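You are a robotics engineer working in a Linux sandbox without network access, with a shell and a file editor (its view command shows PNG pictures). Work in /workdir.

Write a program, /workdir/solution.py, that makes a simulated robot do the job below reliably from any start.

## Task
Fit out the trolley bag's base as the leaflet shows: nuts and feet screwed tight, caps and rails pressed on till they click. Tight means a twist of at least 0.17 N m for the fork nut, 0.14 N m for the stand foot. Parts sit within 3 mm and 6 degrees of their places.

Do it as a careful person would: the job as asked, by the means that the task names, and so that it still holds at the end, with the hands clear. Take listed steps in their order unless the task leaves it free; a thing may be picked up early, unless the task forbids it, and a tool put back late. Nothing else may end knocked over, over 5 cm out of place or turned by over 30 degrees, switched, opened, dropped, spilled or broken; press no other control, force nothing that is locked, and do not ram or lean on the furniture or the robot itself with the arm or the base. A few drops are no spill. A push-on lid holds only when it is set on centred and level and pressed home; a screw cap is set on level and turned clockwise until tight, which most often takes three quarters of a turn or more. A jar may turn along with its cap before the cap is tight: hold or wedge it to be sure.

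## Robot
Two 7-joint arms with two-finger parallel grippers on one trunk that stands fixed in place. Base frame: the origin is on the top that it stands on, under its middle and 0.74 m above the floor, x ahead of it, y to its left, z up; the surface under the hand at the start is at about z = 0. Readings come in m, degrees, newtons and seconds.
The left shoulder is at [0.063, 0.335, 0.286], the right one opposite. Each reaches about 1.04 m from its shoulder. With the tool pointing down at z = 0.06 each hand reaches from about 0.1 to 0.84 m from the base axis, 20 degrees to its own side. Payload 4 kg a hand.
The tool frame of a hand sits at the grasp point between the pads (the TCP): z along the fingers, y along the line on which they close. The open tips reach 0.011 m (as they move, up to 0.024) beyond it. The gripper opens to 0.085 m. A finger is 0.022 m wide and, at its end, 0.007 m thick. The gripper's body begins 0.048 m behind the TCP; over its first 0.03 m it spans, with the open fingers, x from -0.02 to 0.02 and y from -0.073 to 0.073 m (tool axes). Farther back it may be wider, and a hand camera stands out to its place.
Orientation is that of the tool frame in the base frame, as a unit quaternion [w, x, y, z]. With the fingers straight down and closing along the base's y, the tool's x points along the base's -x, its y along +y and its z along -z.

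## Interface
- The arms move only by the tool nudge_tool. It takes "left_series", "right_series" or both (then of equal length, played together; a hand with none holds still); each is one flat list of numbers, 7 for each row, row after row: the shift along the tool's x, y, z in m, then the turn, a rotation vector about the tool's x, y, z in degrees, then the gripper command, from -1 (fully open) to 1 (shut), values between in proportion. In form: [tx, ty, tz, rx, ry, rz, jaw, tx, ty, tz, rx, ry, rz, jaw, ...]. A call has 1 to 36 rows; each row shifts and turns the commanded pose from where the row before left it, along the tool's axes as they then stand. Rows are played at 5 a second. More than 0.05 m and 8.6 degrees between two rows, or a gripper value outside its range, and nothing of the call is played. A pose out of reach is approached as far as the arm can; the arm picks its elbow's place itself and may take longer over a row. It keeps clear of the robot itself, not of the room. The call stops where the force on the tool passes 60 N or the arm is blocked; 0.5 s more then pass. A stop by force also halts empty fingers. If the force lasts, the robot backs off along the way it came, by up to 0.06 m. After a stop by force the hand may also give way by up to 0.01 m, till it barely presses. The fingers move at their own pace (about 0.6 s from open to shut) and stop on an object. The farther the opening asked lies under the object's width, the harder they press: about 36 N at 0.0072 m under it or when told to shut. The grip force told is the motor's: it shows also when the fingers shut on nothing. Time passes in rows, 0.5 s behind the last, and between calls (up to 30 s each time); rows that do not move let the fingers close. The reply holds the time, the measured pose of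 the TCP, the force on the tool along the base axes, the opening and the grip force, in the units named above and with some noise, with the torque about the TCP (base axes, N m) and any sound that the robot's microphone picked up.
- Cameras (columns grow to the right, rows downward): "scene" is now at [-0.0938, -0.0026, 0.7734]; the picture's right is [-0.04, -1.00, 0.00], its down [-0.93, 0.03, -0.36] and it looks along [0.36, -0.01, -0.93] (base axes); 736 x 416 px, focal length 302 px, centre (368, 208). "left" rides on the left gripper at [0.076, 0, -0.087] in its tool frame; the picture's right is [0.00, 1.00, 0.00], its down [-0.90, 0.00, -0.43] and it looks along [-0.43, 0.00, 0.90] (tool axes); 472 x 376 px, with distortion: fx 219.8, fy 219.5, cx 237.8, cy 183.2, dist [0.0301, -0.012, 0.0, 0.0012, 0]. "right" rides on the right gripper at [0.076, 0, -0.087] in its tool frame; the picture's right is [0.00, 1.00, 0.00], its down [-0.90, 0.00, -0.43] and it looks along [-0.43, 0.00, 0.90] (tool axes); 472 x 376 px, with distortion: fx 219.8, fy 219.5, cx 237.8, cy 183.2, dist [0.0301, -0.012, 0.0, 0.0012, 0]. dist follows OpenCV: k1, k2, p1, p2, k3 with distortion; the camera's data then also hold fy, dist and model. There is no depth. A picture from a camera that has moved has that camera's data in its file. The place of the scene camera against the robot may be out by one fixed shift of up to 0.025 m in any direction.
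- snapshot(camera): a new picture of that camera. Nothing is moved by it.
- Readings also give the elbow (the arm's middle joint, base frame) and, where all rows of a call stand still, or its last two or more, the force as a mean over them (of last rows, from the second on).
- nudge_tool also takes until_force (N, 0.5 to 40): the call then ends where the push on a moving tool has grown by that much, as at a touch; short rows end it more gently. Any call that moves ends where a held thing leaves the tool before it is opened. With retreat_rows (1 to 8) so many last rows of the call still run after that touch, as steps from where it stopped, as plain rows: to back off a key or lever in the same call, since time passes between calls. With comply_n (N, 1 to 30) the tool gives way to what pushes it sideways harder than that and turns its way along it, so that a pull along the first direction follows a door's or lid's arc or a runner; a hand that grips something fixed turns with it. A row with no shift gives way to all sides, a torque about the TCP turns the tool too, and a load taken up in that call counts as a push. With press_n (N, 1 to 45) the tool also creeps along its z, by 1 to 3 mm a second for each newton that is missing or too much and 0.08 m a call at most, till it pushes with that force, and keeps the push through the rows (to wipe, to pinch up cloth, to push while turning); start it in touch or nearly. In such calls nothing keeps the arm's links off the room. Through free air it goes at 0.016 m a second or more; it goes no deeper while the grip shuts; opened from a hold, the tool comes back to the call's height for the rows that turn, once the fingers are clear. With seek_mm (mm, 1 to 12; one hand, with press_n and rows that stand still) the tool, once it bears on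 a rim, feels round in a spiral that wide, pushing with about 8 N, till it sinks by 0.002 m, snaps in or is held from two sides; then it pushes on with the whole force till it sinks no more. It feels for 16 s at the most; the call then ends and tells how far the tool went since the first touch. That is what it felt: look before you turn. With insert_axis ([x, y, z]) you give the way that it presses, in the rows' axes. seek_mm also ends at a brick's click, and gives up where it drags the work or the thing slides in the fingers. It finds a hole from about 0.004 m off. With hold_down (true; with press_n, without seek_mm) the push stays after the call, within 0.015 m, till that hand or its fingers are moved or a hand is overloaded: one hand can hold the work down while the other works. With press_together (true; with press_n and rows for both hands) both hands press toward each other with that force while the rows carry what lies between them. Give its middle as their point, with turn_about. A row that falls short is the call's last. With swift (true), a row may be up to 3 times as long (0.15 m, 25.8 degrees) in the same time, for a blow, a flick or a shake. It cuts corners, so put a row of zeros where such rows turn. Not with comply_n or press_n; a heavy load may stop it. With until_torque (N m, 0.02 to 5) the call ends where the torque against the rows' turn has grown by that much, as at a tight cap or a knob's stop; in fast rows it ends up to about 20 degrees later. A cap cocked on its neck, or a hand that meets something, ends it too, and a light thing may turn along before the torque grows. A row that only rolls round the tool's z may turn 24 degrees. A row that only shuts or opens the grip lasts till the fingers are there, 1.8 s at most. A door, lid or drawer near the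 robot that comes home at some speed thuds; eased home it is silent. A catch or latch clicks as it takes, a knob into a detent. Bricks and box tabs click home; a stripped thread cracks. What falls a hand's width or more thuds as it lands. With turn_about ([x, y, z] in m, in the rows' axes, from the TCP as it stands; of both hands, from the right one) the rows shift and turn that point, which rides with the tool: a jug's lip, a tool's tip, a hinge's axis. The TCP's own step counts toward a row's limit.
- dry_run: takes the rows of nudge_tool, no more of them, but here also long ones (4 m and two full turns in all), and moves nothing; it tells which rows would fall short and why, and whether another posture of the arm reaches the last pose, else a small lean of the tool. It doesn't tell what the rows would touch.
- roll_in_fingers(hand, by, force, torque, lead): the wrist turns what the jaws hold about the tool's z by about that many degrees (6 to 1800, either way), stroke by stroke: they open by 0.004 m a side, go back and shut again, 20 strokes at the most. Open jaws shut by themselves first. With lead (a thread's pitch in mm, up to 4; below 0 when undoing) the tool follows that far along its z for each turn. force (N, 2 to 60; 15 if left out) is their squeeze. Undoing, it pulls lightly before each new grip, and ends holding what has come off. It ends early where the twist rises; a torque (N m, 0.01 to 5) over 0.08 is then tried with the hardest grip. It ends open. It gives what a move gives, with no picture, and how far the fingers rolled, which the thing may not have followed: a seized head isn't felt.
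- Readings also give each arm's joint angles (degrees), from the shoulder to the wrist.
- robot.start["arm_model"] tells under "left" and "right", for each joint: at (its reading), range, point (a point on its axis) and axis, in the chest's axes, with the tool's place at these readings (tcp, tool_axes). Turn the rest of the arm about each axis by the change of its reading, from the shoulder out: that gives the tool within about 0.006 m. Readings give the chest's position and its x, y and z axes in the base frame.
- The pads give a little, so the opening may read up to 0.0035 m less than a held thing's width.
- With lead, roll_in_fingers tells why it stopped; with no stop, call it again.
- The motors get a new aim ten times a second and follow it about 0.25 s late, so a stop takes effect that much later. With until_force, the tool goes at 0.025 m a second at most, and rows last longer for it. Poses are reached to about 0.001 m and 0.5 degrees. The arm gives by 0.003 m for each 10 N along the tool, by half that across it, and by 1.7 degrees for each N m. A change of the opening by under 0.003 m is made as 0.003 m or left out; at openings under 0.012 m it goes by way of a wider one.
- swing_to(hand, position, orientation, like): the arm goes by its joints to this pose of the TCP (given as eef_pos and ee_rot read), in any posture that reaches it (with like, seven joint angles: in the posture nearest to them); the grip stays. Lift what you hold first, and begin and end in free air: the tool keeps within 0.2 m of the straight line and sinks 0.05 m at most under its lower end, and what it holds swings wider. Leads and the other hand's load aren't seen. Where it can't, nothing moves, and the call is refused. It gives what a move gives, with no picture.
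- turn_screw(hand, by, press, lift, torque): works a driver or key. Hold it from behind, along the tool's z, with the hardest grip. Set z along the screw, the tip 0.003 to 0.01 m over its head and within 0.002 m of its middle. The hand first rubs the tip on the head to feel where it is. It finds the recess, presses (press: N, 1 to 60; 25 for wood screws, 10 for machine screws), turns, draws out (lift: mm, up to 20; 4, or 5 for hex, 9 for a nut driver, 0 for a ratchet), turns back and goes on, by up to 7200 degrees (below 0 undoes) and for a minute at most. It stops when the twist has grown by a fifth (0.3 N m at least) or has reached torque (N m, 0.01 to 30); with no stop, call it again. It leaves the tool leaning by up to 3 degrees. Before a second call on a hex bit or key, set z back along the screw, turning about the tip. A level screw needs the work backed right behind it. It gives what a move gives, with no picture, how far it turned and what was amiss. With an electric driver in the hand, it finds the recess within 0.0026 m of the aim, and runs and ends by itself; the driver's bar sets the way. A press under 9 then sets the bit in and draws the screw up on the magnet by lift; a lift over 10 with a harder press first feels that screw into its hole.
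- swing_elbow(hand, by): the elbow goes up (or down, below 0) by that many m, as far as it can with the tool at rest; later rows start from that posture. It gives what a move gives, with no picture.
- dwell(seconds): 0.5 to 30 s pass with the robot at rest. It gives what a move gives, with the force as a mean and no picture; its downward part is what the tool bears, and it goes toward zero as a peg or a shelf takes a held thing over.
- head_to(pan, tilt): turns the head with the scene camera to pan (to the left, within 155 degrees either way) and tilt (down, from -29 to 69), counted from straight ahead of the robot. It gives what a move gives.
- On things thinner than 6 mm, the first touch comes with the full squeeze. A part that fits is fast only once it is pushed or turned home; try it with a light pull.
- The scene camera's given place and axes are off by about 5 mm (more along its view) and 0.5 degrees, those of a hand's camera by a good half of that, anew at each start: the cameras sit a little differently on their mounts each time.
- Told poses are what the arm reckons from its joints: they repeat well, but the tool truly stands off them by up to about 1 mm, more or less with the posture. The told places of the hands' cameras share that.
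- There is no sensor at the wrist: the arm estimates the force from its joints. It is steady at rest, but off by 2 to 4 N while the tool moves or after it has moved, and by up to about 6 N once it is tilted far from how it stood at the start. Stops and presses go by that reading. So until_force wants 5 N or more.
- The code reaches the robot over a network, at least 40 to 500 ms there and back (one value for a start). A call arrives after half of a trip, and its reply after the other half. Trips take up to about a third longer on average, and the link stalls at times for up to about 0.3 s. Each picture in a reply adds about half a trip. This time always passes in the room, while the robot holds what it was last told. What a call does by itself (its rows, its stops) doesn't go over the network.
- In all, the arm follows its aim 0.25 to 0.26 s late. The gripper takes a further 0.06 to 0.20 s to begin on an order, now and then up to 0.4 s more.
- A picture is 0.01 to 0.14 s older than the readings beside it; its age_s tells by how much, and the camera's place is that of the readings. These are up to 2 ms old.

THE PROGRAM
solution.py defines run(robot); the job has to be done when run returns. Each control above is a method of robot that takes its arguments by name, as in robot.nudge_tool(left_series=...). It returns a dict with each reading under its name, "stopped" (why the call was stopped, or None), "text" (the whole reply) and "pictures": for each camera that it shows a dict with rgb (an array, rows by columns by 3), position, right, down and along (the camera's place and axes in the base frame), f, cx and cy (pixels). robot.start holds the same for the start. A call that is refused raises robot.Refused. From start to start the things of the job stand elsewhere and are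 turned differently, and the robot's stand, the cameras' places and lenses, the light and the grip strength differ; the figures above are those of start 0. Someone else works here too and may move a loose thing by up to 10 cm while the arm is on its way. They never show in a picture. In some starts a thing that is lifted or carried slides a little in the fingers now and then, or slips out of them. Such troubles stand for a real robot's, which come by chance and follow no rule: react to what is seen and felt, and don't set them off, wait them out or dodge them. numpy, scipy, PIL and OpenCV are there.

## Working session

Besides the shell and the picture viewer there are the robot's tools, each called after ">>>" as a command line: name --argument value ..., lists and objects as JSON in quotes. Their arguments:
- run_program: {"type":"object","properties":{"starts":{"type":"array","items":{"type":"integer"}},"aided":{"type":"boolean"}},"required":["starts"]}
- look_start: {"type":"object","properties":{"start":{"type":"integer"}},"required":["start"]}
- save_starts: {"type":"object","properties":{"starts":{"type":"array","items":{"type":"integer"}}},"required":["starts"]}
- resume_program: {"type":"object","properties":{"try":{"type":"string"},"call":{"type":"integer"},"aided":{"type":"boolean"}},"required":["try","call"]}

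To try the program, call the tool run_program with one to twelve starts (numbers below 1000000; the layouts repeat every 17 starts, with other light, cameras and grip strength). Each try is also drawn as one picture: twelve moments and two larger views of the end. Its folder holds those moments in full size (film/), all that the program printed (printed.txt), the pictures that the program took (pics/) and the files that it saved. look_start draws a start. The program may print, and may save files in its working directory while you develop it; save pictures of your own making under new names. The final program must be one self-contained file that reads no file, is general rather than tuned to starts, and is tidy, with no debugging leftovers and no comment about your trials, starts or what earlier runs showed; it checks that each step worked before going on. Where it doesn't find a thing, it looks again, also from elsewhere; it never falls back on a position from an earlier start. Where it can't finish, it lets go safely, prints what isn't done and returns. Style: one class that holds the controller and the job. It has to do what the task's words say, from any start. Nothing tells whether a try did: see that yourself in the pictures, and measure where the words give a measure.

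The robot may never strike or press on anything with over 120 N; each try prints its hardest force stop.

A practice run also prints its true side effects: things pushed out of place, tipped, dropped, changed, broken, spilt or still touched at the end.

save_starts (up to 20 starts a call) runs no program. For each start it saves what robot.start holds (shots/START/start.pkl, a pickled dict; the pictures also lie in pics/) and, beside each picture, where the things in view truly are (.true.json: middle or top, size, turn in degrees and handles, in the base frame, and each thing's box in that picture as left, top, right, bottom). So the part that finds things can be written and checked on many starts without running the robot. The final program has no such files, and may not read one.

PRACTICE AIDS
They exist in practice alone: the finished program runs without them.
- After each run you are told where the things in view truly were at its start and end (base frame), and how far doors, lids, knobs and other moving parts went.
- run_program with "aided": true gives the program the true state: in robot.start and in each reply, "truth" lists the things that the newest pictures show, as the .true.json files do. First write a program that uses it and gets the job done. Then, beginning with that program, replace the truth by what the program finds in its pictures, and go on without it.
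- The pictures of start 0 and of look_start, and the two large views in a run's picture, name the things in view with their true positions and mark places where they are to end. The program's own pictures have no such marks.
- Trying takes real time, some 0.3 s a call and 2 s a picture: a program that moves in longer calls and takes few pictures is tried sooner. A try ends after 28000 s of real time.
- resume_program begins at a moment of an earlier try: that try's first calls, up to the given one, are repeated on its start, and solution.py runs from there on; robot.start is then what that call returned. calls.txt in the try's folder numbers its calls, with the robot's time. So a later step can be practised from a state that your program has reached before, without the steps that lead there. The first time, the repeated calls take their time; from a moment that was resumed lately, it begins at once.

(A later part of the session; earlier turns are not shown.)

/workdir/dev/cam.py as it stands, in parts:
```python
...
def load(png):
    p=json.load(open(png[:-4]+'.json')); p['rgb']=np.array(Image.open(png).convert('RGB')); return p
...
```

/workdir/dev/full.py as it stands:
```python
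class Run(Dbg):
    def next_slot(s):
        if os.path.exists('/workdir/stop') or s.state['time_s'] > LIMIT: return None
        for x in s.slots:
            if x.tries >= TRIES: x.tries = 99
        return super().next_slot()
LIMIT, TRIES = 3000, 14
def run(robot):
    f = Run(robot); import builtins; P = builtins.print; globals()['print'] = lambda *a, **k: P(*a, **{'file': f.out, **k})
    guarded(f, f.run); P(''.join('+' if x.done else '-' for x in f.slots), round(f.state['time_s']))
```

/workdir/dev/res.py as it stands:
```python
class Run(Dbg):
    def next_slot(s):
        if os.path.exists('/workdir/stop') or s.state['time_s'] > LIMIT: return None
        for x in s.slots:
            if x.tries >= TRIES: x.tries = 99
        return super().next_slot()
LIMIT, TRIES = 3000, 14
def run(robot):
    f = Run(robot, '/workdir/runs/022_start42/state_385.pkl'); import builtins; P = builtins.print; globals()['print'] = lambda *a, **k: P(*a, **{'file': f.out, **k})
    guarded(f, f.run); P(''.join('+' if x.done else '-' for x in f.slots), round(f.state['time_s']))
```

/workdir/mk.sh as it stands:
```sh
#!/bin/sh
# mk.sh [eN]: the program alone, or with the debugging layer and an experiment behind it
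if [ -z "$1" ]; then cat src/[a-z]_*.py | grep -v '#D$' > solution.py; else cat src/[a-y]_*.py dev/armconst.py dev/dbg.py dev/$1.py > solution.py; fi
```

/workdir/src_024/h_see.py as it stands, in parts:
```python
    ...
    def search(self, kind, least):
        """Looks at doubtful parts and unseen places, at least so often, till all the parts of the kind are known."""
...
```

```bash
cd /workdir; uniq -c runs/026_start118/printed.txt | head -40; ls runs/026_start118/film; ls runs/026_start118/pics | wc -l; cat res.sh; cat dev/dbg.py | head -150
```

```text
      1 Setback at the wheel fork: the wheel fork isn't made out between the fingers.
     12 Setback at the fork nut: no fork nut is to be found.
      1 Setback at the axle cap: the left hand doesn't get down to its work.
      3 Setback at the axle cap: the pan isn't where it was.
     27 Setback at the stand foot: the pan isn't where it was.
      1 Setback at the stand foot: the stand foot lies askew between the fingers.
      2 Setback at the stand foot: the pan isn't where it was.
      2 Setback at the skid rail: the skid rail doesn't go into its place.
     36 Setback at the skid rail: the pan isn't where it was.
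      4 Setback at the grab handle: the pan isn't where it was.
      2 Setback at the grab handle: the grab handle doesn't go into its place.
      5 Setback at the grab handle: the pan isn't where it was.
      1 Not done: the fork nut on the right; no fork nut is to be found.
      1 Not done: the axle cap on the right; the pan isn't where it was.
      1 Not done: the stand foot on the left; the pan isn't where it was.
      1 Not done: the stand foot on the right; the pan isn't where it was.
      1 Not done: the skid rail on the left; the pan isn't where it was.
      1 Not done: the skid rail on the right; the pan isn't where it was.
      1 Not done: the grab handle; the pan isn't where it was.
      1 Not done: the handle cap on the left; it is not fast in its place.
      1 Not done: the handle cap on the right; it is not fast in its place.
00_0s.png
01_3438s.png
02_4759s.png
03_5057s.png
04_5336s.png
05_5543s.png
06_5755s.png
07_6013s.png
08_6306s.png
09_6617s.png
10_6730s.png
11_6744s.png
1178
#!/bin/sh
# res.sh RUN N: a debug build that goes on from that run's state N
sed "s|f = Run(robot)|f = Run(robot, '/workdir/runs/$1/state_$2.pkl')|" dev/full.py > dev/res.py; ./mk.sh res


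# ================================================================ debugging layer
import pickle, time, traceback, sys, os
np.set_printoptions(precision=2, suppress=True, linewidth=200)
cv2.setNumThreads(1)
NAME = {k.name: k for k in KINDS}; NAME['trolley wheel'] = WHEEL
def mm(v): return (np.asarray(v) * 1000).round(1)
def mid(p): return carry(p.pose, p.kind.shape.middle)
def desc(p): return f"{p.kind.name}{(mid(p)*1000).round().astype(int)}z{p.pose[2,2]:.2f} s{getattr(p,'score',0):.0f} e{p.share:.2f} g{p.grain*1000:.1f}"
def sname(s): return s.kind.name + ' ' + 'LR'[s.side < 0]
class Pick(pickle.Pickler):
    def persistent_id(s, o):
        if isinstance(o, Bag):
            for k in KINDS:
                if o is k: return ('kind', k.name)
            return ('bag', id(o), vars(o)) if False else None
        return None
    def reducer_override(s, o):
        if isinstance(o, Bag): return dict, (), None, None, iter([('__bag__', 1)] + list(vars(o).items()))
        return NotImplemented
class Unpick(pickle.Unpickler):
    def persistent_load(s, pid): return NAME[pid[1]]
def rebag(o, memo):
    if id(o) in memo: return memo[id(o)]
    if isinstance(o, dict):
        if '__bag__' in o:
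            b = memo[id(o)] = Bag()
            for k, v in o.items():
                if k != '__bag__': setattr(b, k, rebag(v, memo))
            return b
        return {k: rebag(v, memo) for k, v in o.items()}
    if isinstance(o, list): return [rebag(v, memo) for v in o]
    return o
def load_state(path): return rebag(Unpick(open(path, 'rb')).load(), {})
class Dbg(Fitter):
    SKIP = ('robot', 'out', 'tape', 'truth', 'quiet')
    def __init__(s, robot, state=None, quiet=False):
        s.quiet = quiet; s.out = sys.stdout if quiet else open('log.txt', 'w', buffering=1); s.tape = None if quiet else open('tape.pkl', 'wb'); s.truth = []
        if state:
            vars(s).update(load_state(state)); s.robot = robot
            s.state.update({k: v for k, v in robot.start.items() if k != 'pictures'})
            s.survey = lambda: None
            vars(s).setdefault('room', s.pan); vars(s).setdefault('bumps', 0)
            for p in s.parts: vars(p).setdefault('laid', 0 * Z)
            if not hasattr(s, 'aims'): s.aims = {h: s.tool(h) for h in HANDS}
        else:
            s.n = 0; super().__init__(robot)
            if s.tape: pickle.dump(robot.start, open('start.pkl', 'wb'))
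    def dump(s):
        if s.quiet: return
        d = {k: v for k, v in vars(s).items() if k not in s.SKIP and not callable(v)}
        d['state'] = {k: v for k, v in s.state.items() if k != 'pictures'}
        Pick(open(f'state_{s.n}.pkl', 'wb')).dump(d)
    def log(s, *a): print(f"   [{s.n}]", *[f'{x:.4f}' if isinstance(x, float) else x for x in a], file=s.out)
    def call(s, control, **a):
        robot = s.robot
        class Tap:
            Refused = robot.Refused
            def __getattr__(_, name):
                def go(**k):
                    t0 = s.state['time_s']
                    try: r = getattr(robot, name)(**k)
                    except robot.Refused as e:
                        s.log('REFUSED', name, str(e)[:200])
                        if s.tape: pickle.dump((s.n, name, k, str(e)), s.tape); s.tape.flush()
                        raise
                    s.n += 1; s.note(name, k, r, t0); return r
                return go
        s.robot = Tap()
        try: return super().call(control, **a)
        finally: s.robot = robot
    def note(s, name, k, r, t0):
        if s.tape:
            pics = {c: {**p, 'rgb': cv2.imencode('.png', np.asarray(p['rgb']))[1]} for c, p in r.get('pictures', {}).items()}
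            pickle.dump((s.n, name, k, {**r, 'pictures': pics}), s.tape); s.tape.flush()
        if 'truth' in r: s.truth = r['truth']
        h = k.get('hand') or ('left' if 'left_series' in k else 'right' if 'right_series' in k else None)
        extra = {a: b for a, b in k.items() if a not in ('hand', 'left_series', 'right_series', 'position', 'orientation', 'like')}
        line = f"{s.n} t{r.get('time_s', 0):.0f} {name} {extra or ''}"
        if h and h + '_eef_pos' in r:
            T = pose_of(r[h + '_eef_pos'], Rotation.from_quat(np.roll(r[h + '_ee_rot'], -1)).as_matrix())
            line += f" {h[0]}{mm(T[:3,3])} l{lean_of(T):.0f} y{heading(T[:3,1]):.0f} w{r[h+'_gripper_width']*1000:.1f} F{np.round(r[h+'_force']).astype(int)}"
            if name == 'swing_to': line += f" dq{np.abs(np.array(r[h+'_joint angles'])-s.joints(h)).max():.0f} off{np.abs(np.array(r[h+'_joint angles'])-k['like']).max():.0f}"
        if s.held and 'truth' in r and h == s.held.hand and h + '_eef_pos' in r:
            c = [t for t in s.truth if NAME.get(t['name']) is s.held.kind]; p = carry(T @ s.held.in_hand, s.held.kind.shape.middle)
            if c: t = min(c, key=lambda t: np.linalg.norm(t['centre'] - p)); line += f" H{mm((t['centre'] - p) @ T[:3,:3])}t{t['tilt']}"
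        line += ''.join(' ' + l.upper() for l in r.get('text', '').split('\n') if l.startswith('heard'))
        if r.get('stopped'): line += ' STOP ' + r['stopped'].replace('the force on the tool changed by as much as was asked', 'touch')[:170]
        if name == 'roll_in_fingers': line += ' // ' + ' '.join(l for l in r['text'].split('\n') if 'roll' in l)[:200]
        print(line, file=s.out)
    def true_near(s, kind, p):
        c = [t for t in s.truth if NAME.get(t['name']) is kind]
        if not c: return ''
        t = min(c, key=lambda t: np.linalg.norm(t['centre'] - p))
        return f"true-est {mm(t['centre'] - p)} yaw{t['yaw']} tilt{t['tilt']}"
    def survey(s):
        super().survey(); s.log('PAN', mm(s.pan[:3, 3]), heading(s.pan[:3, 0]), 'cpu', time.process_time())
        for p in s.parts: s.log('  part', desc(p))
    def attempt(s, slot):
        slot.tries -= 1; s.dump(); slot.tries += 1
        print(f"=== [{s.n}] t{s.state['time_s']:.0f} cpu{time.process_time():.0f} {sname(slot)} try {slot.tries}", file=s.out)
        super().attempt(slot)
    def plan(s, slot, earlier=None):
        p = super().plan(slot, earlier)
        s.log('again' if earlier else 'plan', p and f"{p.pick.hand} {desc(p.part)} cost{p.cost:.1f} lean{lean_of(p.pick.tool):.0f} w{p.grasp.width*1000:.0f} open{p.pick.opening*1000:.0f} rest {p.rest}")
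        return p
    def study(s, views, closely=False):
        old = list(s.parts); super().study(views, closely)
        for p in old:
            if p not in s.parts: s.log('  -', desc(p))
        for p in s.parts:
            if p not in old and old: s.log('  +', desc(p), s.true_near(p.kind, mid(p)))
    def shove(s, push):
        s.log('SHOVE', desc(push.part), push.way, push.cost); super().shove(push)
    def take(s, slot, plan):
        ok = super().take(slot, plan); s.log('take', bool(ok)); return ok
    def sight_held(s, view, grounded=False, flips=()):
        h = s.held; old = h.in_hand; ok = super().sight_held(view, grounded, flips); p = h.in_hand
        s.log('  held' if apart(old, p)[0] < .002 and apart(old, p)[1] < 2.5 else '  SLID', mm(twist_between(old, p)[:3]), np.degrees(twist_between(old, p)[3:]), s.true_near(h.kind, carry(s.tool(h.hand) @ p, h.kind.shape.middle))); return ok
    def sight_pan(s, slot, views):
        old = s.pan; p = super().sight_pan(slot, views)
        s.log('  pan', mm(p[:3, 3]), np.degrees(rotation_vector(p))); return p
    def confirm(s, slot, *a):
        super().confirm(slot, *a); s.log('DONE' if slot.done else 'NOT DONE', sname(slot), s.true_near(slot.kind, carry(s.pan @ slot.pose, slot.kind.shape.middle)))
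def guarded(f, job):
    try: job()
    except Exception: f.log(traceback.format_exc()); print(traceback.format_exc()[-120:])
    f.log('END cpu', time.process_time()); print(f"t{f.state['time_s']:.0f} cpu{time.process_time():.0f}")
```

View /workdir/runs/026_start118/film.png

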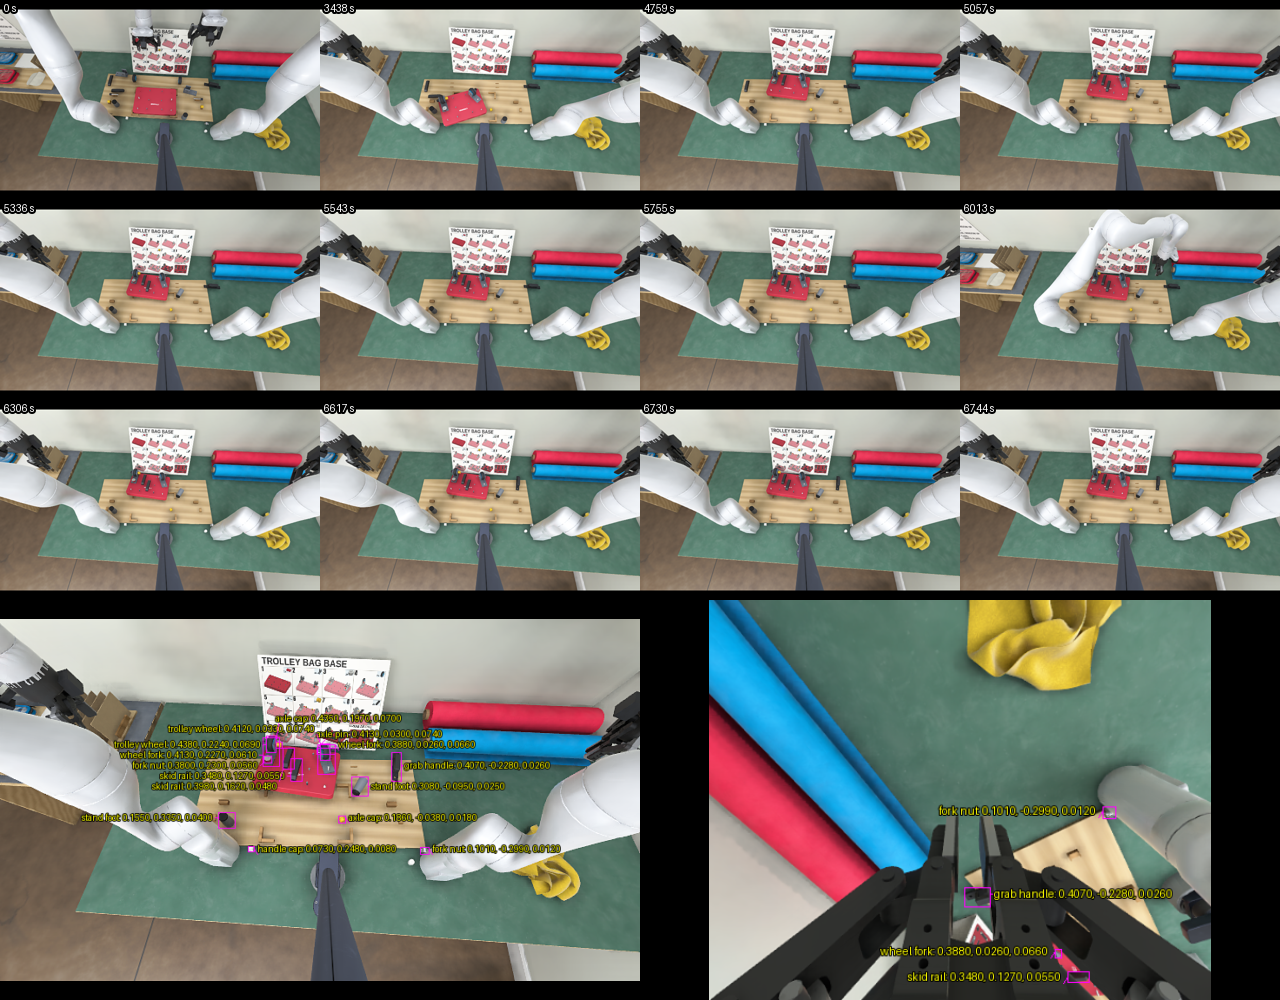

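```bash
cd /workdir && cat > dev/crops.py <<'EOF'
"""crops.py RUN x y z from to [half]: crops round a point from that try's pictures"""
import sys, glob, json, re
import numpy as np, cv2
run = sys.argv[1]; p = np.array(sys.argv[2:5], float); a, b = map(int, sys.argv[5:7]); half = float(sys.argv[7]) if len(sys.argv) > 7 else 0.05
tiles = []
for f in sorted(glob.glob(f'runs/{run}/pics/*.json'), key=lambda f: int(f.split('/')[-1].split('_')[0])):
    n = int(f.split('/')[-1].split('_')[0])
    if not a <= n <= b: continue
    c = json.load(open(f)); l = np.array([c['right'], c['down'], c['along']]) @ (p - c['position'])
    if l[2] < 0.03: continue
    u, v = l[:2] / l[2] * c['f'] + (c['cx'], c['cy'])
    im = cv2.imread(f[:-5] + '.png')
    if not (0 <= u < im.shape[1] and 0 <= v < im.shape[0]): continue
    r = half / l[2] * c['f']; s = 90 / r
    t = cv2.warpAffine(im, np.array([[s, 0, 90 - s * u], [0, s, 90 - s * v]]), (180, 180), flags=cv2.INTER_CUBIC)
    cv2.putText(t, f.split('/')[-1][:-5] + f' {l[2]:.2f}', (2, 12), 0, 0.42, (255, 255, 0), 1); tiles.append(t)
print(len(tiles)); tiles = tiles[:48]
while len(tiles) % 8: tiles.append(0 * tiles[0])
cv2.imwrite('v/a.png', np.vstack([np.hstack(tiles[i:i + 8]) for i in range(0, len(tiles), 8)]))
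EOF
python3 dev/crops.py 026_start118 0.108 -0.264 0.012 0 330; grep -c . runs/026_start118/calls.txt; awk '$4=="roll_in_fingers"' runs/026_start118/calls.txt
```

```text
33
2230
179 504.2 s roll_in_fingers
194 586.4 s roll_in_fingers
195 658.7 s roll_in_fingers
196 703.4 s roll_in_fingers
```

View /workdir/v/a.png

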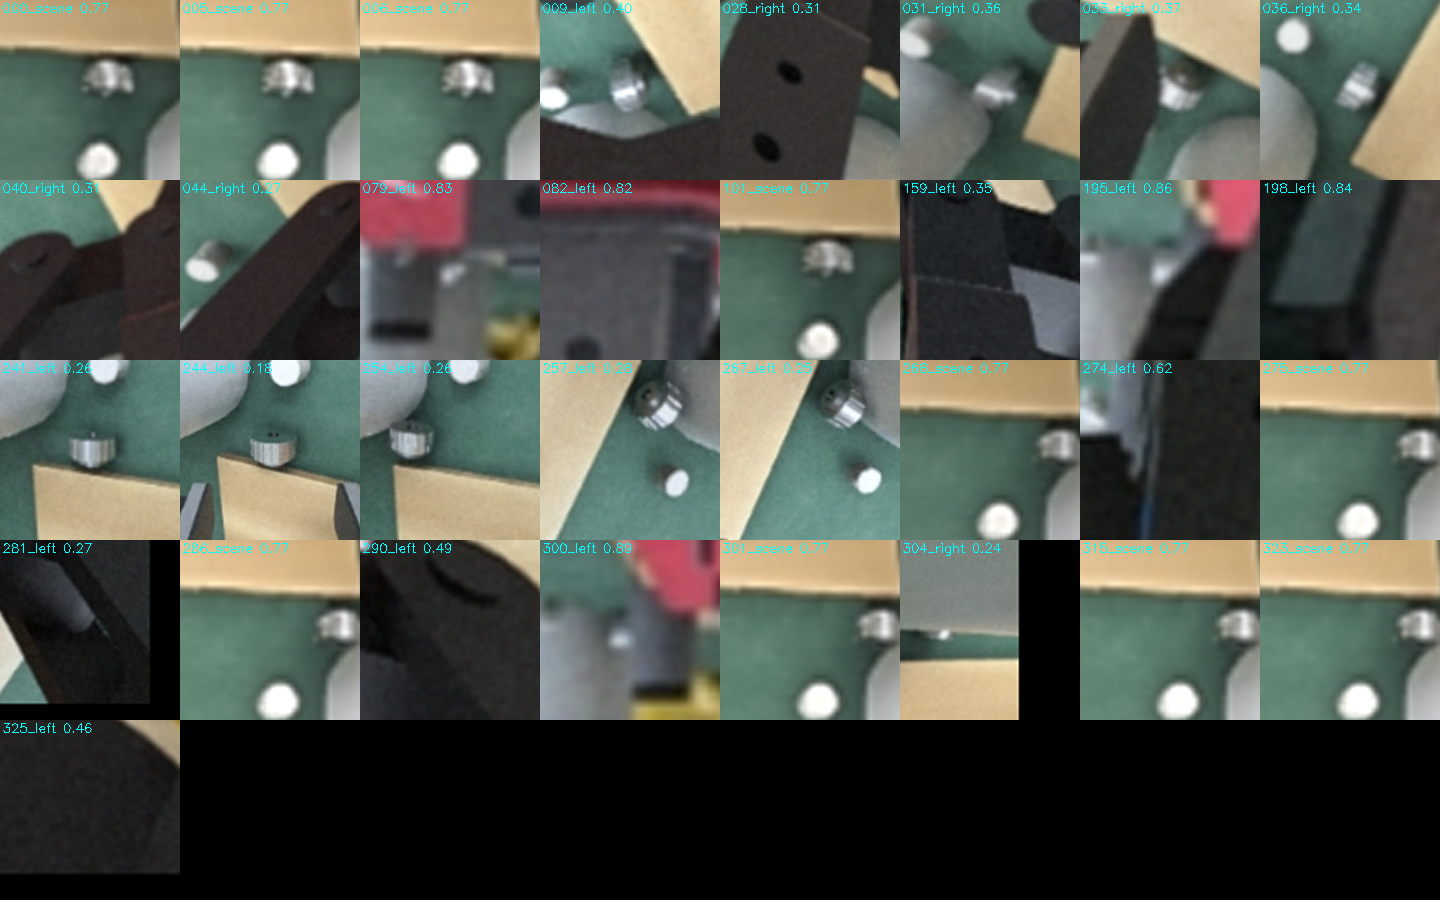

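```bash
cd /workdir && sed -n 196,275p runs/026_start118/calls.txt | awk '{printf "%s:%s:%s ", $1,$2,substr($4,1,5)}'; echo; ls runs/026_start118/pics/*.png | sed 's/.*\///; s/.png//' | sort -n | awk -F_ '$1>195 && $1<420' | tr '\n' ' '; python3 -c "
import cv2,numpy as np
L=[cv2.imread(f'runs/026_start118/pics/{n}_left.png') for n in (241,244,254,257,267,274)]
cv2.imwrite('v/a.png',np.vstack([np.hstack(L[:3]),np.hstack(L[3:])]))"
```

```text
196:703.4:roll_ 197:704.8:nudge 198:706.6:nudge 199:707.0:snaps 200:710.1:nudge 201:711.4:nudge 202:718.6:swing 203:718.9:snaps 204:720.7:nudge 205:722.7:nudge 206:723.1:snaps 207:728.4:nudge 208:731.7:nudge 209:733.1:nudge 210:734.5:nudge 211:736.4:nudge 212:740.9:nudge 213:742.2:nudge 214:743.6:swing 215:744.1:snaps 216:755.0:nudge 217:760.3:swing 218:760.6:snaps 219:762.2:nudge 220:763.9:nudge 221:767.1:nudge 222:769.5:nudge 223:770.7:nudge 224:771.9:nudge 225:773.5:nudge 226:775.1:nudge 227:776.8:nudge 228:777.2:snaps 229:778.0:snaps 230:779.8:nudge 231:783.3:swing 232:783.7:snaps 233:788.5:nudge 234:791.8:swing 235:792.2:snaps 236:793.6:snaps 237:795.8:nudge 238:797.1:nudge 239:798.7:nudge 240:802.9:swing 241:804.8:nudge 242:805.2:snaps 243:807.4:nudge 244:808.9:nudge 245:816.5:swing 246:817.0:snaps 247:818.1:snaps 248:822.1:swing 249:822.6:snaps 250:825.2:swing 251:825.7:snaps 252:832.0:swing 253:832.5:snaps 254:838.4:swing 255:839.5:nudge 256:839.9:snaps 257:844.1:nudge 258:845.4:nudge 259:846.5:nudge 260:849.7:swing 261:850.1:snaps 262:851.3:snaps 263:856.2:swing 264:862.1:swing 265:862.6:snaps 266:864.3:nudge 267:865.9:nudge 268:873.3:swing 269:877.9:swing 270:878.3:snaps 271:886.7:nudge 272:892.8:swing 273:896.3:swing 274:896.7:snaps 275:897.6:snaps 
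198_left 207_left 210_left 217_left 221_left 224_left 237_left 241_left 244_left 254_left 257_left 267_left 268_scene 271_left 274_left 275_scene 281_left 285_left 286_scene 288_left 290_left 292_left 295_left 300_left 301_scene 304_right 309_right 314_left 315_scene 318_left 320_left 322_left 323_scene 325_left 330_left 332_left 335_left 336_scene 341_left 342_scene 344_left 346_left 348_left 349_scene 351_left 353_left 355_scene 357_left 359_left 360_scene 362_left 364_left 366_left 367_scene 371_left 372_scene 375_right 380_right 382_right 383_scene 387_right 392_right 395_right 399_scene 401_right 403_right 408_left 409_scene 411_left 416_left 417_scene 
```

View /workdir/v/a.png

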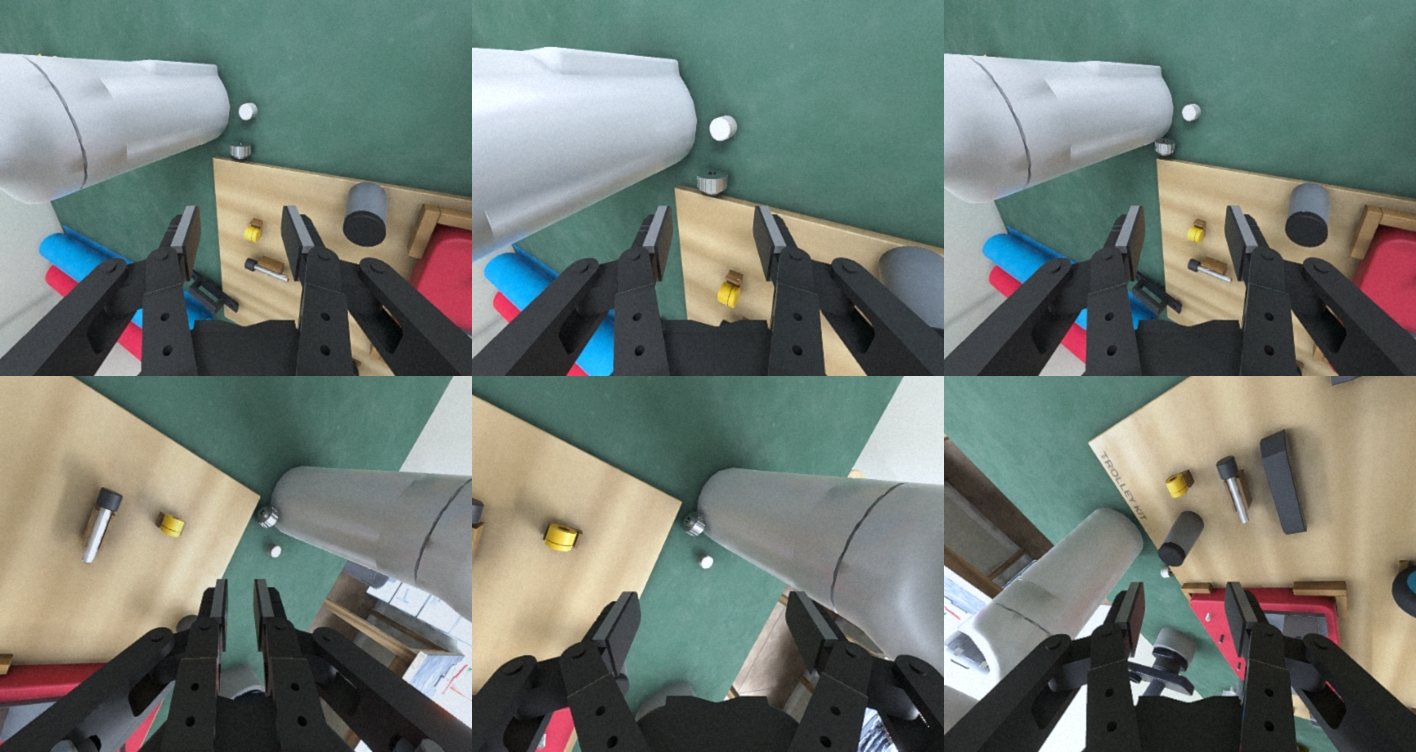

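```bash
cd /workdir && cat lg.sh; W=190 ./lg.sh 024_start61 97 180 | grep -v "snapshot\|swing_to" | cut -c1-190 | head -130
```

```text
#!/bin/sh
# lg.sh run [from [to]]: the log in short; with a range of calls, in full
if [ -z "$2" ]; then grep -E '===|plan|take F|short|trouble|DONE|HEARD|REFUSED|pushed|SLID|Error|END|STOP [^s]|STOP stopped[^:]*: [^t]' runs/$1/log.txt | sed -E 's/ s[0-9]+ e/ e/; s/^ +//' | cut -c1-${W:-150}
else awk -v a=$2 -v b=${3:-99999} '{n=$0; gsub(/^[ =]*\[?/,"",n); n=n+0; if(n>=a&&n<=b)print}' runs/$1/log.txt | grep -v ' snapshot ' | sed -E 's/nudge_tool//; s/^ +//; s/; the commanded pose.*//; s/stopped in row/row/; s/ \((left|right) hand\)//' | cut -c1-${W:-170}; fi
[97]   pan share 0.8748 650.7783
[97]   pan [290.   20.8  37.6] [-0.01 -0.01  0.16]
[97]   standoff [0.81 0.81 0.78 0.31 0.42 0.41 0.39 0.37] 86.5232
[97] confirm 0.0002 True
[97] DONE fork nut L true-est [ 0.3 -0.8  0. ] yaw48.0 tilt0
=== [97] t394 cpu45 fork nut R try 1
[97] plan left fork nut[291 386  17]z1.00 s1787 e0.85 g1.5 cost3.2 lean8 w25 open41 rest [-0. -0. -1.]
98 t397   l[295.  128.8 148.1] l1 y116 w41.2 F[1 0 2]
99 t398   l[295.  128.7 147.8] l1 y116 w50.3 F[1 0 2]
102 t405   l[301.2 387.1 147.4] l8 y-87 w50.3 F[-1 -2  0]
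103 t406   l[300.6 386.4  91.9] l8 y-87 w50.3 F[-1  1  5]
[104]   - axle cap[267 330  26]z0.00 s366 e0.91 g1.5
[104]   - skid rail[351 406  17]z0.99 s3148 e0.77 g1.5
[104]   - fork nut[291 387  17]z1.00 s948 e0.85 g1.5
[104]   - axle pin[211 394  11]z-0.20 s99 e0.48 g1.7
[104]   + axle cap[267 330  26]z0.00 s549 e0.91 g1.1 true-est [-1.3 -0.3  0. ] yaw180.0 tilt90
[104]   + skid rail[351 405  17]z0.99 s8354 e0.77 g0.7 true-est [-0.2  0.6 -0.3] yaw-165.0 tilt10
[104]   + fork nut[292 387  18]z1.00 s2213 e0.84 g0.8 true-est [-0.6  0.2 -1.2] yaw-120.0 tilt0
[104]   + axle pin[215 394  15]z-0.09 s333 e0.40 g1.1 true-est [105.3 -86.5  12.1] yaw-180.0 tilt90
[104] again left fork nut[292 387  18]z1.00 s2213 e0.84 g0.8 cost7.2 lean1 w25 open41 rest None
105 t410   l[292.1 387.  102.8] l1 y-103 w41.6 F[-1 -1  2]
106 t413  {'until_force': 6} l[291.4 386.5  47.1] l1 y-103 w41.2 F[-2  0  3]
107 t414   l[292.1 386.8  48.9] l0 y-103 w0.0 F[-1  0  8]
108 t416   l[292.  386.8  49. ] l0 y-103 w41.6 F[0 0 2]
109 t418   l[292.1 387.  102.5] l0 y-103 w41.6 F[0 0 2]
[109] take False
=== [109] t418 cpu49 fork nut R try 2
[109] plan left fork nut[292 387  18]z1.00 s2213 e0.84 ginf cost5.1 lean1 w25 open41 rest None
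110 t419   l[291.9 386.9 147.9] l0 y-103 w41.6 F[-1  0  1]
111 t420   l[292.  387.  147.7] l1 y-103 w50.3 F[-1 -1  2]
[113]   - fork nut[292 387  18]z1.00 s2213 e0.84 ginf
[113]   + fork nut[287 370  17]z1.00 s955 e0.86 g1.1 true-est [-0.7  0.1 -0.2] yaw-126.0 tilt0
[113] again None
[113] take False
=== [113] t422 cpu50 fork nut R try 3
[113] plan left fork nut[287 370  17]z1.00 s955 e0.86 g1.1 cost3.3 lean8 w25 open41 rest [-0. -0. -1.]
114 t425   l[316.  430.4 146.3] l1 y-118 w50.3 F[ 1 -2  4]
[116]   - axle pin[215 394  15]z-0.09 s333 e0.40 g1.1
117 t431   l[295.4 374.9 147.2] l8 y-59 w50.3 F[0 1 2]
118 t432   l[294.8 374.6  91. ] l8 y-58 w50.3 F[-1 -1  3]
[119]   - stand foot[189 358  40]z1.00 s1197 e0.73 g1.7
[119]   + stand foot[190 358  40]z1.00 s1194 e0.72 g1.2 true-est [-0.5 -0.   0. ] yaw163.0 tilt0
[119] again left fork nut[287 370  18]z1.00 s2094 e0.83 g1.1 cost4.1 lean8 w25 open41 rest [-0. -0. -1.]
120 t437   l[295.6 375.8  92.2] l8 y-59 w41.6 F[0 0 1]
121 t440  {'until_force': 6} l[289.7 372.   37.4] l8 y-59 w41.6 F[-2 -1  3]
122 t441   l[289.7 372.1  37.4] l8 y-59 w23.2 F[-3 -1  3]
123 t443   l[289.  371.8 153. ] l8 y-59 w0.0 F[2 0 2] H[ 53.8  36.7 110. ]t180 STOP row 5: the held thing left the tool
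[123] trouble the fork nut slipped out of the fingers
=== [123] t443 cpu54 fork nut R try 4
125 t446   l[289.  371.8 152.9] l8 y-59 w85.1 F[2 0 2]
[127]   + fork nut[340 359  17]z-1.00 s894 e0.78 g1.2 true-est [-0.9  0.1  0.1] yaw-95.0 tilt180
[127] plan left fork nut[340 359  17]z-1.00 s894 e0.78 g1.2 cost12.7 lean23 w25 open37 rest [1. 0. 0.]
128 t453   l[281.3 368.1 190.2] l0 y-60 w50.0 F[-1 -1  0]
131 t458   l[365.8 374.5 148. ] l23 y-60 w50.0 F[-2  2  3]
132 t459   l[365.5 374.   87.3] l23 y-60 w50.0 F[-2  0  4]
[133]   - fork nut[340 360  17]z-1.00 s811 e0.82 g1.2
[133]   + fork nut[340 360  17]z-1.00 s1552 e0.81 g0.8 true-est [-1.3 -0.6 -0.4] yaw-95.0 tilt180
[133] again left fork nut[340 360  17]z-1.00 s1552 e0.81 g0.8 cost13.3 lean23 w25 open41 rest [1. 0. 0.]
134 t465   l[363.2 380.4  88.2] l23 y-48 w41.2 F[ 0 -2  1]
135 t468  {'until_force': 6} l[347.  365.6  37.3] l23 y-48 w41.2 F[-2 -2  4]
136 t470   l[347.2 365.6  37.6] l23 y-48 w24.9 F[-1 -2  4]
137 t471   l[347.  365.8 153.7] l23 y-48 w24.9 F[-1 -2  0] H[-0.1  0.4  0.7]t180
[137] take True
138 t473   l[347.1 365.8 183.5] l23 y-48 w24.9 F[ 1 -3  0] H[-0.3  0.4  0.5]t180
140 t482   l[461.4  76.4 152.6] l52 y-30 w24.9 F[ 0 -2  4] H[-1.1  0.2  0.8]t105
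[141]   held share [0.49 0.48] 141.6276
[141]   held [-0.5  0.1  0.3] [ 0.01  0.15 -0.  ] true-est [ 0.1 -0.1 -0.7] yaw-45.0 tilt105
142 t483   l[461.2  76.3 153.9] l52 y-30 w24.9 F[ 0 -1  3] H[-0.7  0.3  0.8]t105
143 t485   l[461.5  76.8  77.6] l52 y-30 w0.0 F[-2 -2  5] H[-59.2  -1.   -8. ]t90 STOP row 5: the held thing left the tool
[143] trouble the fork nut slipped out of the fingers
144 t486   l[461.5  76.9  77.6] l52 y-30 w8.0 F[-2 -2  5]
145 t488   l[440.3  39.4 111.8] l52 y-30 w8.0 F[-2  1  1]
=== [145] t488 cpu65 fork nut R try 5
147 t490   l[440.1  38.7 148.1] l52 y-30 w8.0 F[0 2 1]
148 t492   l[440.2  38.8 147.8] l52 y-30 w85.1 F[0 1 1]
[150]   + axle pin[426  36  15]z-0.09 s130 e0.36 g1.4 true-est [-105.6 -303.4   12. ] yaw0.0 tilt90
[150]   + fork nut[332 113  50]z0.00 s229 e0.62 g1.4 true-est [-35.5  14.9   1.5] yaw48.0 tilt0
[150] plan left fork nut[332 113  50]z0.00 s229 e0.62 g1.4 cost15.8 lean15 w16 open22 rest [1. 0. 0.]
151 t500   l[519.8  26.5 181.1] l0 y0 w50.3 F[-2  0  2]
[153]   - axle pin[426  36  15]z-0.09 s130 e0.36 g1.4
[153]   - fork nut[332 113  50]z0.00 s229 e0.62 g1.4
[153]   + fork nut[447  55  21]z-0.00 s356 e0.73 g1.3 true-est [ 0.7 -0.2 -0.3] yaw-23.0 tilt90
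[153] again None
[153] take False
=== [153] t513 cpu71 fork nut R try 6
[153] plan left fork nut[447  55  21]z-0.00 s356 e0.73 g1.3 cost14.9 lean40 w25 open31 rest [-0. -0. -1.]
154 t518   l[310.4  63.2 148.1] l15 y90 w50.3 F[ 0 -2  3]
[156]   - fork nut[447  55  21]z-0.00 s356 e0.73 g1.3
[156] again None
[156] take False
=== [156] t522 cpu76 fork nut R try 7
158 t527   l[398.7  21.1 152.9] l40 y158 w85.1 F[-1  0  3]
[160]   + fork nut[448  55  21]z0.00 s778 e0.79 g1.4 true-est [-0.1  0.4 -0.1] yaw-23.0 tilt90
[160] plan left fork nut[448  55  21]z0.00 s778 e0.79 g1.4 cost13.4 lean37 w25 open41 rest [-0. -0. -1.]
161 t535   l[481.8 232.  181.4] l0 y-120 w50.3 F[-1 -2  1]
[163]   + axle pin[390 -21  41]z-0.09 s293 e0.70 g1.1 true-est [ -70.4 -246.   -14. ] yaw0.0 tilt90
164 t546   l[428.6  10.  147.8] l37 y-24 w50.3 F[-2  0  2]
165 t547   l[428.3  10.4  81.3] l38 y-24 w50.3 F[1 2 5]
[166]   - wheel[456 186  37]z0.00 s2324 e0.93 g1.5
[166]   - fork nut[448  55  21]z-0.00 s494 e0.74 g1.4
[166]   + wheel[455 186  37]z0.00 s10408 e0.90 g1.1 true-est [-0.5 -0.9 -0. ] yaw-17.0 tilt90
[166]   + fork nut[448  55  21]z-0.00 s1230 e0.75 g0.8 true-est [-0.2  0.4 -0.4] yaw-23.0 tilt90
[166]   + stand foot[389 -13  52]z-0.05 s361 e0.63 g0.8 true-est [-123.8 -224.   -11.9] yaw26.0 tilt0
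[166] again left fork nut[448  55  21]z-0.00 s1230 e0.75 g0.8 cost12.7 lean33 w25 open41 rest [-0. -0. -1.]
167 t552   l[449.7   9.3  87.6] l33 y-22 w41.2 F[-2  1  4]
168 t555  {'until_force': 6} l[448.5  39.8  40.8] l33 y-22 w41.2 F[ 1 -1  4]
169 t557   l[448.5  39.6  41.6] l33 y-22 w23.9 F[0 0 6]
170 t558   l[447.5  39.3 157.8] l33 y-22 w23.9 F[-2 -1  0] H[-0.6  0.5  0.5]t90
[170] take True
171 t560   l[447.4  39.5 187.2] l33 y-22 w23.9 F[-2  1  0] H[-0.9  0.7  0.7]t90
173 t567   l[339.3  21.  152.8] l45 y-90 w23.6 F[1 0 3] H[-1.2 -0.   1.3]t14
[174]   held share [0.8 0.8] 68.0133
[174]   held [ 0.1 -0.   0.1] [ 0.   -0.05 -0.01] true-est [-1.8  0.   0.2] yaw-14.0 tilt15
175 t568   l[339.4  21.  153.1] l45 y-90 w23.6 F[2 0 2] H[-0.5 -0.   0.7]t15
176 t570   l[339.4  20.8 106.1] l45 y-90 w23.6 F[-1 -1  2] H[-0.5  0.8  0.7]t15
177 t573  {'until_force': 6} l[339.3  21.1  65.4] l45 y-90 w23.6 F[-1  0  4] H[-1.   0.1  0.2]t14 STOP row 9: touch
178 t574   l[339.2  21.1  65.3] l45 y-90 w40.9 F[-1  0  4]
179 t576   l[378.  21. 104.] l45 y-90 w40.9 F[-1 -1  2]
=== [179] t576 cpu85 fork nut R try 8
```

```bash
cd /workdir && cat > dev/takes.py <<'EOF'
import sys, glob, re, math, collections
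rows = []
for run in sys.argv[1:]:
    for f in sorted(glob.glob(f'runs/{run}_start*/log.txt')):
        L = open(f).read().split('\n')
        for i, l in enumerate(L):
            if 'until_force' not in l: continue
            prev = [x for x in L[max(0, i - 3):i] if ' again ' in x and 'None' != x.split()[2]]
            if not prev or 'nudge' not in L[i - 1] or 'until_force' in L[i - 1]: continue
            m = re.search(r'again (\w+) ([a-z ]+)\[([^\]]*)\]z(\S+) .*e(\S+) g\S+ cost(\S+) lean(\d+) w(\d+) open(\d+) rest (.*)', prev[-1])
            if not m: continue
            j = next(k for k in range(i, len(L)) if re.search(r'take (True|False)|trouble|===', L[k]))
            ok = 'True' in L[j]
            c = list(map(float, m.group(3).split()))
            seq = []
            for x in L[i:j]:
                t = re.search(r' [lr]\[([^\]]*)\] l(\d+) y(\S+) w(\S+)', x)
                if t: seq.append((list(map(float, t.group(1).split())), float(t.group(4)), 'STOP' in x))
            w = int(m.group(8)); tip = math.sqrt(57.5 ** 2 - (w / 2 - 5.7) ** 2) - 33
            depth = tip - math.dist(seq[0][0], c)
            rows.append((m.group(2), f.split('/')[1], l.split()[0], ok, m.group(4), m.group(7), w, m.group(9), round(depth, 1), [(s[1], 'S' * s[2]) for s in seq[:3]], 'thud' if any('THUD' in x for x in L[i:j]) else '', c))
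cnt = collections.Counter((r[0], r[3]) for r in rows)
print(sorted(cnt.items()))
for r in sorted(rows):
    if not r[3]: print(*r)
print()
for r in sorted(rows):
    if r[3] and r[0] == 'fork nut' and abs(float(r[4])) < 0.5: print(*r[1:9], r[9][1], r[11])
EOF
python3 dev/takes.py 020 021 022 024 | cut -c1-170
```

```text
[(('axle cap', True), 93), (('axle pin', True), 96), (('fork nut', False), 11), (('fork nut', True), 192), (('grab handle', False), 1), (('grab handle', True), 54), (('ha
fork nut 020_start20 100 False 1.00 8 25 41 4.4 [(41.2, ''), (24.9, ''), (0.0, 'S')]  [246.0, 470.0, 18.0]
fork nut 020_start32 101 False 1.00 15 25 41 4.1 [(41.1, ''), (23.1, ''), (0.0, 'S')]  [81.0, 237.0, 8.0]
fork nut 020_start33 123 False -0.00 21 25 41 -0.0 [(41.3, ''), (18.7, ''), (40.8, '')]  [110.0, -263.0, 12.0]
fork nut 021_start10 231 False 1.00 0 25 41 4.5 [(41.3, ''), (23.3, ''), (0.0, 'S')]  [322.0, 21.0, 45.0]
fork nut 021_start16 242 False 1.00 1 25 41 4.2 [(41.3, ''), (0.0, ''), (41.3, '')]  [367.0, -38.0, 18.0]
fork nut 022_start40 76 False 1.00 8 25 41 4.2 [(41.2, ''), (23.2, ''), (0.0, 'S')]  [283.0, 390.0, 17.0]
fork nut 022_start45 118 False 1.00 30 25 41 1.8 [(41.6, ''), (0.0, ''), (40.8, '')]  [163.0, -385.0, 8.0]
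fork nut 024_start51 101 False 1.00 0 25 41 4.5 [(41.6, ''), (24.8, ''), (0.0, 'S')]  [310.0, -293.0, 18.0]
fork nut 024_start59 80 False 1.00 0 25 41 4.6 [(41.1, ''), (0.0, ''), (40.7, '')]  [134.0, -212.0, 9.0]
fork nut 024_start61 106 False 1.00 1 25 41 -5.0 [(41.2, ''), (0.0, ''), (41.6, '')]  [292.0, 387.0, 18.0]
fork nut 024_start61 121 False 1.00 8 25 41 4.4 [(41.6, ''), (23.2, ''), (0.0, 'S')]  [287.0, 370.0, 18.0]
grab handle 022_start40 432 False 1.00 0 20 36 -1.7 [(36.0, ''), (20.0, ''), (0.0, 'S')] thud [437.0, -332.0, 25.0]
handle cap 021_start3 341 False 1.00 0 17 33 4.5 [(33.3, ''), (0.0, ''), (32.9, '')]  [192.0, -48.0, 16.0]
handle cap 021_start30 247 False 1.00 0 17 33 5.5 [(33.2, ''), (0.0, ''), (32.9, '')]  [217.0, 286.0, 16.0]
handle cap 022_start39 475 False 1.00 0 17 33 5.3 [(32.9, ''), (0.0, ''), (32.9, '')]  [184.0, -327.0, 16.0]
skid rail 021_start20 34 False 0.01 1 17 33 -3.7 [(33.3, ''), (0.0, ''), (32.8, '')]  [523.0, 606.0, 9.0]
skid rail 022_start42 553 False 1.00 1 18 34 -9.5 [(34.0, 'S'), (34.0, 'S'), (34.0, '')]  [251.0, -78.0, 45.0]
skid rail 022_start42 565 False 1.00 0 18 34 -3.3 [(34.3, 'S'), (34.3, 'S'), (34.3, '')]  [306.0, 393.0, 9.0]
skid rail 022_start42 591 False 1.00 0 18 34 -3.2 [(34.3, 'S'), (34.3, 'S'), (34.3, '')]  [306.0, 393.0, 9.0]
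skid rail 022_start42 603 False 1.00 0 18 34 -3.5 [(34.3, 'S'), (34.3, 'S'), (34.3, '')]  [306.0, 393.0, 9.0]
skid rail 022_start42 622 False 1.00 0 18 34 -3.4 [(34.3, 'S'), (34.3, 'S'), (34.3, '')]  [306.0, 393.0, 9.0]
skid rail 022_start42 652 False 1.00 0 18 34 -3.3 [(34.0, 'S'), (34.0, 'S'), (34.0, '')]  [306.0, 393.0, 9.0]
skid rail 022_start42 664 False 1.00 0 18 34 -3.5 [(34.0, 'S'), (34.0, 'S'), (34.0, '')]  [306.0, 393.0, 9.0]
skid rail 022_start42 676 False 1.00 0 18 34 -3.5 [(34.0, 'S'), (34.0, 'S'), (34.0, '')]  [306.0, 393.0, 9.0]
skid rail 022_start42 705 False 1.00 0 18 34 -3.2 [(34.3, 'S'), (34.3, 'S'), (34.3, '')]  [306.0, 393.0, 9.0]
skid rail 022_start42 717 False 1.00 0 18 34 -3.5 [(34.3, 'S'), (34.3, 'S'), (34.3, '')]  [306.0, 393.0, 9.0]
skid rail 022_start42 729 False 1.00 0 18 34 -3.6 [(34.3, 'S'), (34.3, 'S'), (34.3, '')]  [306.0, 393.0, 9.0]
skid rail 022_start42 741 False 1.00 0 18 34 -3.5 [(34.3, 'S'), (34.3, 'S'), (34.3, '')]  [306.0, 393.0, 9.0]
skid rail 022_start42 753 False 1.00 0 18 34 -3.5 [(34.3, 'S'), (34.3, 'S'), (34.3, '')]  [306.0, 393.0, 9.0]
skid rail 022_start42 765 False 1.00 0 18 34 -3.5 [(34.3, 'S'), (34.3, 'S'), (34.3, '')]  [306.0, 393.0, 9.0]
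skid rail 022_start42 824 False 1.00 0 18 34 -18.2 [(34.0, 'S'), (34.0, 'S'), (34.0, '')]  [306.0, 393.0, 9.0]
skid rail 022_start42 836 False 1.00 0 18 34 -17.9 [(34.0, 'S'), (34.0, 'S'), (34.0, '')]  [306.0, 393.0, 9.0]
skid rail 022_start42 848 False 1.00 0 18 34 -18.3 [(34.0, 'S'), (34.3, 'S'), (34.3, '')]  [306.0, 393.0, 9.0]
skid rail 022_start42 860 False 1.00 0 18 34 -18.2 [(34.0, 'S'), (34.0, 'S'), (34.0, '')]  [306.0, 393.0, 9.0]
skid rail 022_start42 887 False 1.00 0 18 34 -17.9 [(34.3, 'S'), (34.3, 'S'), (34.3, '')]  [306.0, 393.0, 9.0]
skid rail 022_start42 899 False 1.00 0 18 34 -18.1 [(34.3, 'S'), (34.3, 'S'), (34.7, '')]  [306.0, 393.0, 9.0]
skid rail 022_start42 911 False 1.00 0 18 34 -17.8 [(34.3, 'S'), (34.3, 'S'), (34.3, '')]  [306.0, 393.0, 9.0]
skid rail 022_start42 923 False 1.00 0 18 34 -18.3 [(34.3, 'S'), (34.3, 'S'), (34.3, '')]  [306.0, 393.0, 9.0]
skid rail 022_start42 950 False 1.00 0 18 34 -17.5 [(34.3, 'S'), (34.3, 'S'), (34.3, '')]  [306.0, 393.0, 9.0]
skid rail 024_start65 510 False 1.00 1 18 34 2.0 [(33.7, ''), (18.0, ''), (0.0, 'S')]  [448.0, 440.0, 17.0]
skid rail 024_start67 486 False 1.00 1 18 34 -4.3 [(33.6, ''), (0.0, ''), (34.1, '')]  [308.0, 344.0, 18.0]
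stand foot 021_start5 265 False 1.00 0 31 47 3.9 [(47.5, ''), (31.7, ''), (0.0, 'S')]  [124.0, -108.0, 32.0]
stand foot 022_start42 323 False 1.00 1 31 47 3.4 [(47.3, ''), (31.6, ''), (0.0, 'S')]  [251.0, -75.0, 40.0]
stand foot 022_start42 509 False -0.04 17 32 48 5.7 [(47.3, ''), (10.5, ''), (47.6, '')]  [143.0, 112.0, 15.0]
stand foot 024_start59 388 False -0.04 33 31 47 -0.7 [(48.4, ''), (34.1, ''), (47.5, '')]  [441.0, 102.0, 25.0]
wheel fork 020_start21 55 False 1.00 0 38 54 -6.9 [(54.4, ''), (0.0, ''), (54.4, '')]  [356.0, 437.0, 32.0]
wheel fork 022_start39 33 False 1.00 0 38 54 -7.1 [(54.3, ''), (38.0, ''), (0.0, 'S')]  [469.0, -306.0, 33.0]
wheel fork 022_start42 33 False 1.00 0 38 54 -7.2 [(54.1, ''), (38.1, ''), (27.2, 'S')]  [457.0, -117.0, 34.0]

020_start26 125 True -0.00 21 25 41 3.3 (24.0, '') [476.0, 89.0, 21.0]
020_start26 99 True 0.00 30 25 31 -1.6 (23.1, '') [124.0, -259.0, 13.0]
020_start31 193 True -0.00 45 25 33 2.1 (24.5, '') [245.0, 573.0, 21.0]
020_start31 227 True -0.00 45 25 41 3.0 (23.1, '') [451.0, -138.0, 22.0]
021_start10 211 True -0.02 34 25 41 -0.7 (24.0, '') [325.0, 17.0, 50.0]
021_start10 246 True -0.00 30 25 41 2.4 (23.3, '') [336.0, 34.0, 49.0]
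021_start12 142 True -0.00 0 16 24 3.5 (15.9, '') [294.0, -230.0, 21.0]
021_start12 182 True -0.00 23 25 41 2.5 (23.3, '') [261.0, -147.0, 21.0]
021_start12 217 True -0.01 21 25 31 -1.1 (23.7, '') [364.0, -29.0, 21.0]
021_start13 281 True 0.01 22 25 41 2.8 (23.2, '') [474.0, -12.0, 22.0]
021_start2 197 True -0.01 27 25 41 -0.6 (24.1, '') [233.0, -41.0, 49.0]
021_start20 219 True 0.00 0 16 32 3.5 (16.0, '') [192.0, -25.0, 21.0]
021_start20 240 True -0.00 30 25 41 2.1 (23.2, '') [308.0, 5.0, 20.0]
021_start20 297 True -0.00 45 25 41 1.9 (23.2, '') [271.0, 221.0, 49.0]
021_start3 216 True -0.01 34 25 41 -0.9 (24.1, '') [352.0, 221.0, 49.0]
021_start3 294 True -0.00 33 25 41 -0.8 (24.1, '') [232.0, -143.0, 21.0]
021_start30 144 True 0.00 27 25 41 3.0 (23.2, '') [182.0, 145.0, 21.0]
021_start33 103 True -0.01 45 25 33 -1.7 (23.2, '') [104.0, -263.0, 11.0]
021_start33 152 True -0.01 34 25 41 -0.8 (24.0, '') [218.0, 66.0, 49.0]
021_start33 227 True -0.00 15 25 37 2.1 (23.2, '') [472.0, 124.0, 13.0]
021_start33 248 True -0.00 33 25 41 -1.0 (24.0, '') [428.0, -2.0, 21.0]
021_start33 302 True -0.01 38 25 41 2.4 (23.2, '') [219.0, 69.0, 49.0]
021_start5 143 True -0.00 45 25 41 -0.5 (23.3, '') [353.0, 15.0, 48.0]
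021_start5 177 True -0.01 8 25 31 3.2 (23.3, '') [206.0, -152.0, 22.0]
021_start8 156 True -0.00 45 25 41 2.3 (23.2, '') [439.0, 121.0, 21.0]
022_start40 132 True -0.00 17 25 37 2.0 (24.0, '') [160.0, -289.0, 12.0]
022_start40 87 True -0.00 45 25 41 2.1 (23.2, '') [276.0, 416.0, 12.0]
022_start50 138 True 0.00 27 25 41 1.5 (24.2, '') [108.0, -263.0, 13.0]
022_start50 162 True -0.01 31 25 41 2.6 (23.0, '') [263.0, -142.0, 21.0]
024_start57 126 True -0.00 17 25 41 3.4 (24.5, '') [160.0, -289.0, 13.0]
024_start61 168 True -0.00 33 25 41 -0.9 (23.9, '') [448.0, 55.0, 21.0]
024_start67 132 True -0.01 27 25 37 0.9 (24.0, '') [108.0, -265.0, 12.0]
024_start67 160 True 0.00 27 25 41 2.0 (24.0, '') [260.0, -141.0, 22.0]
```

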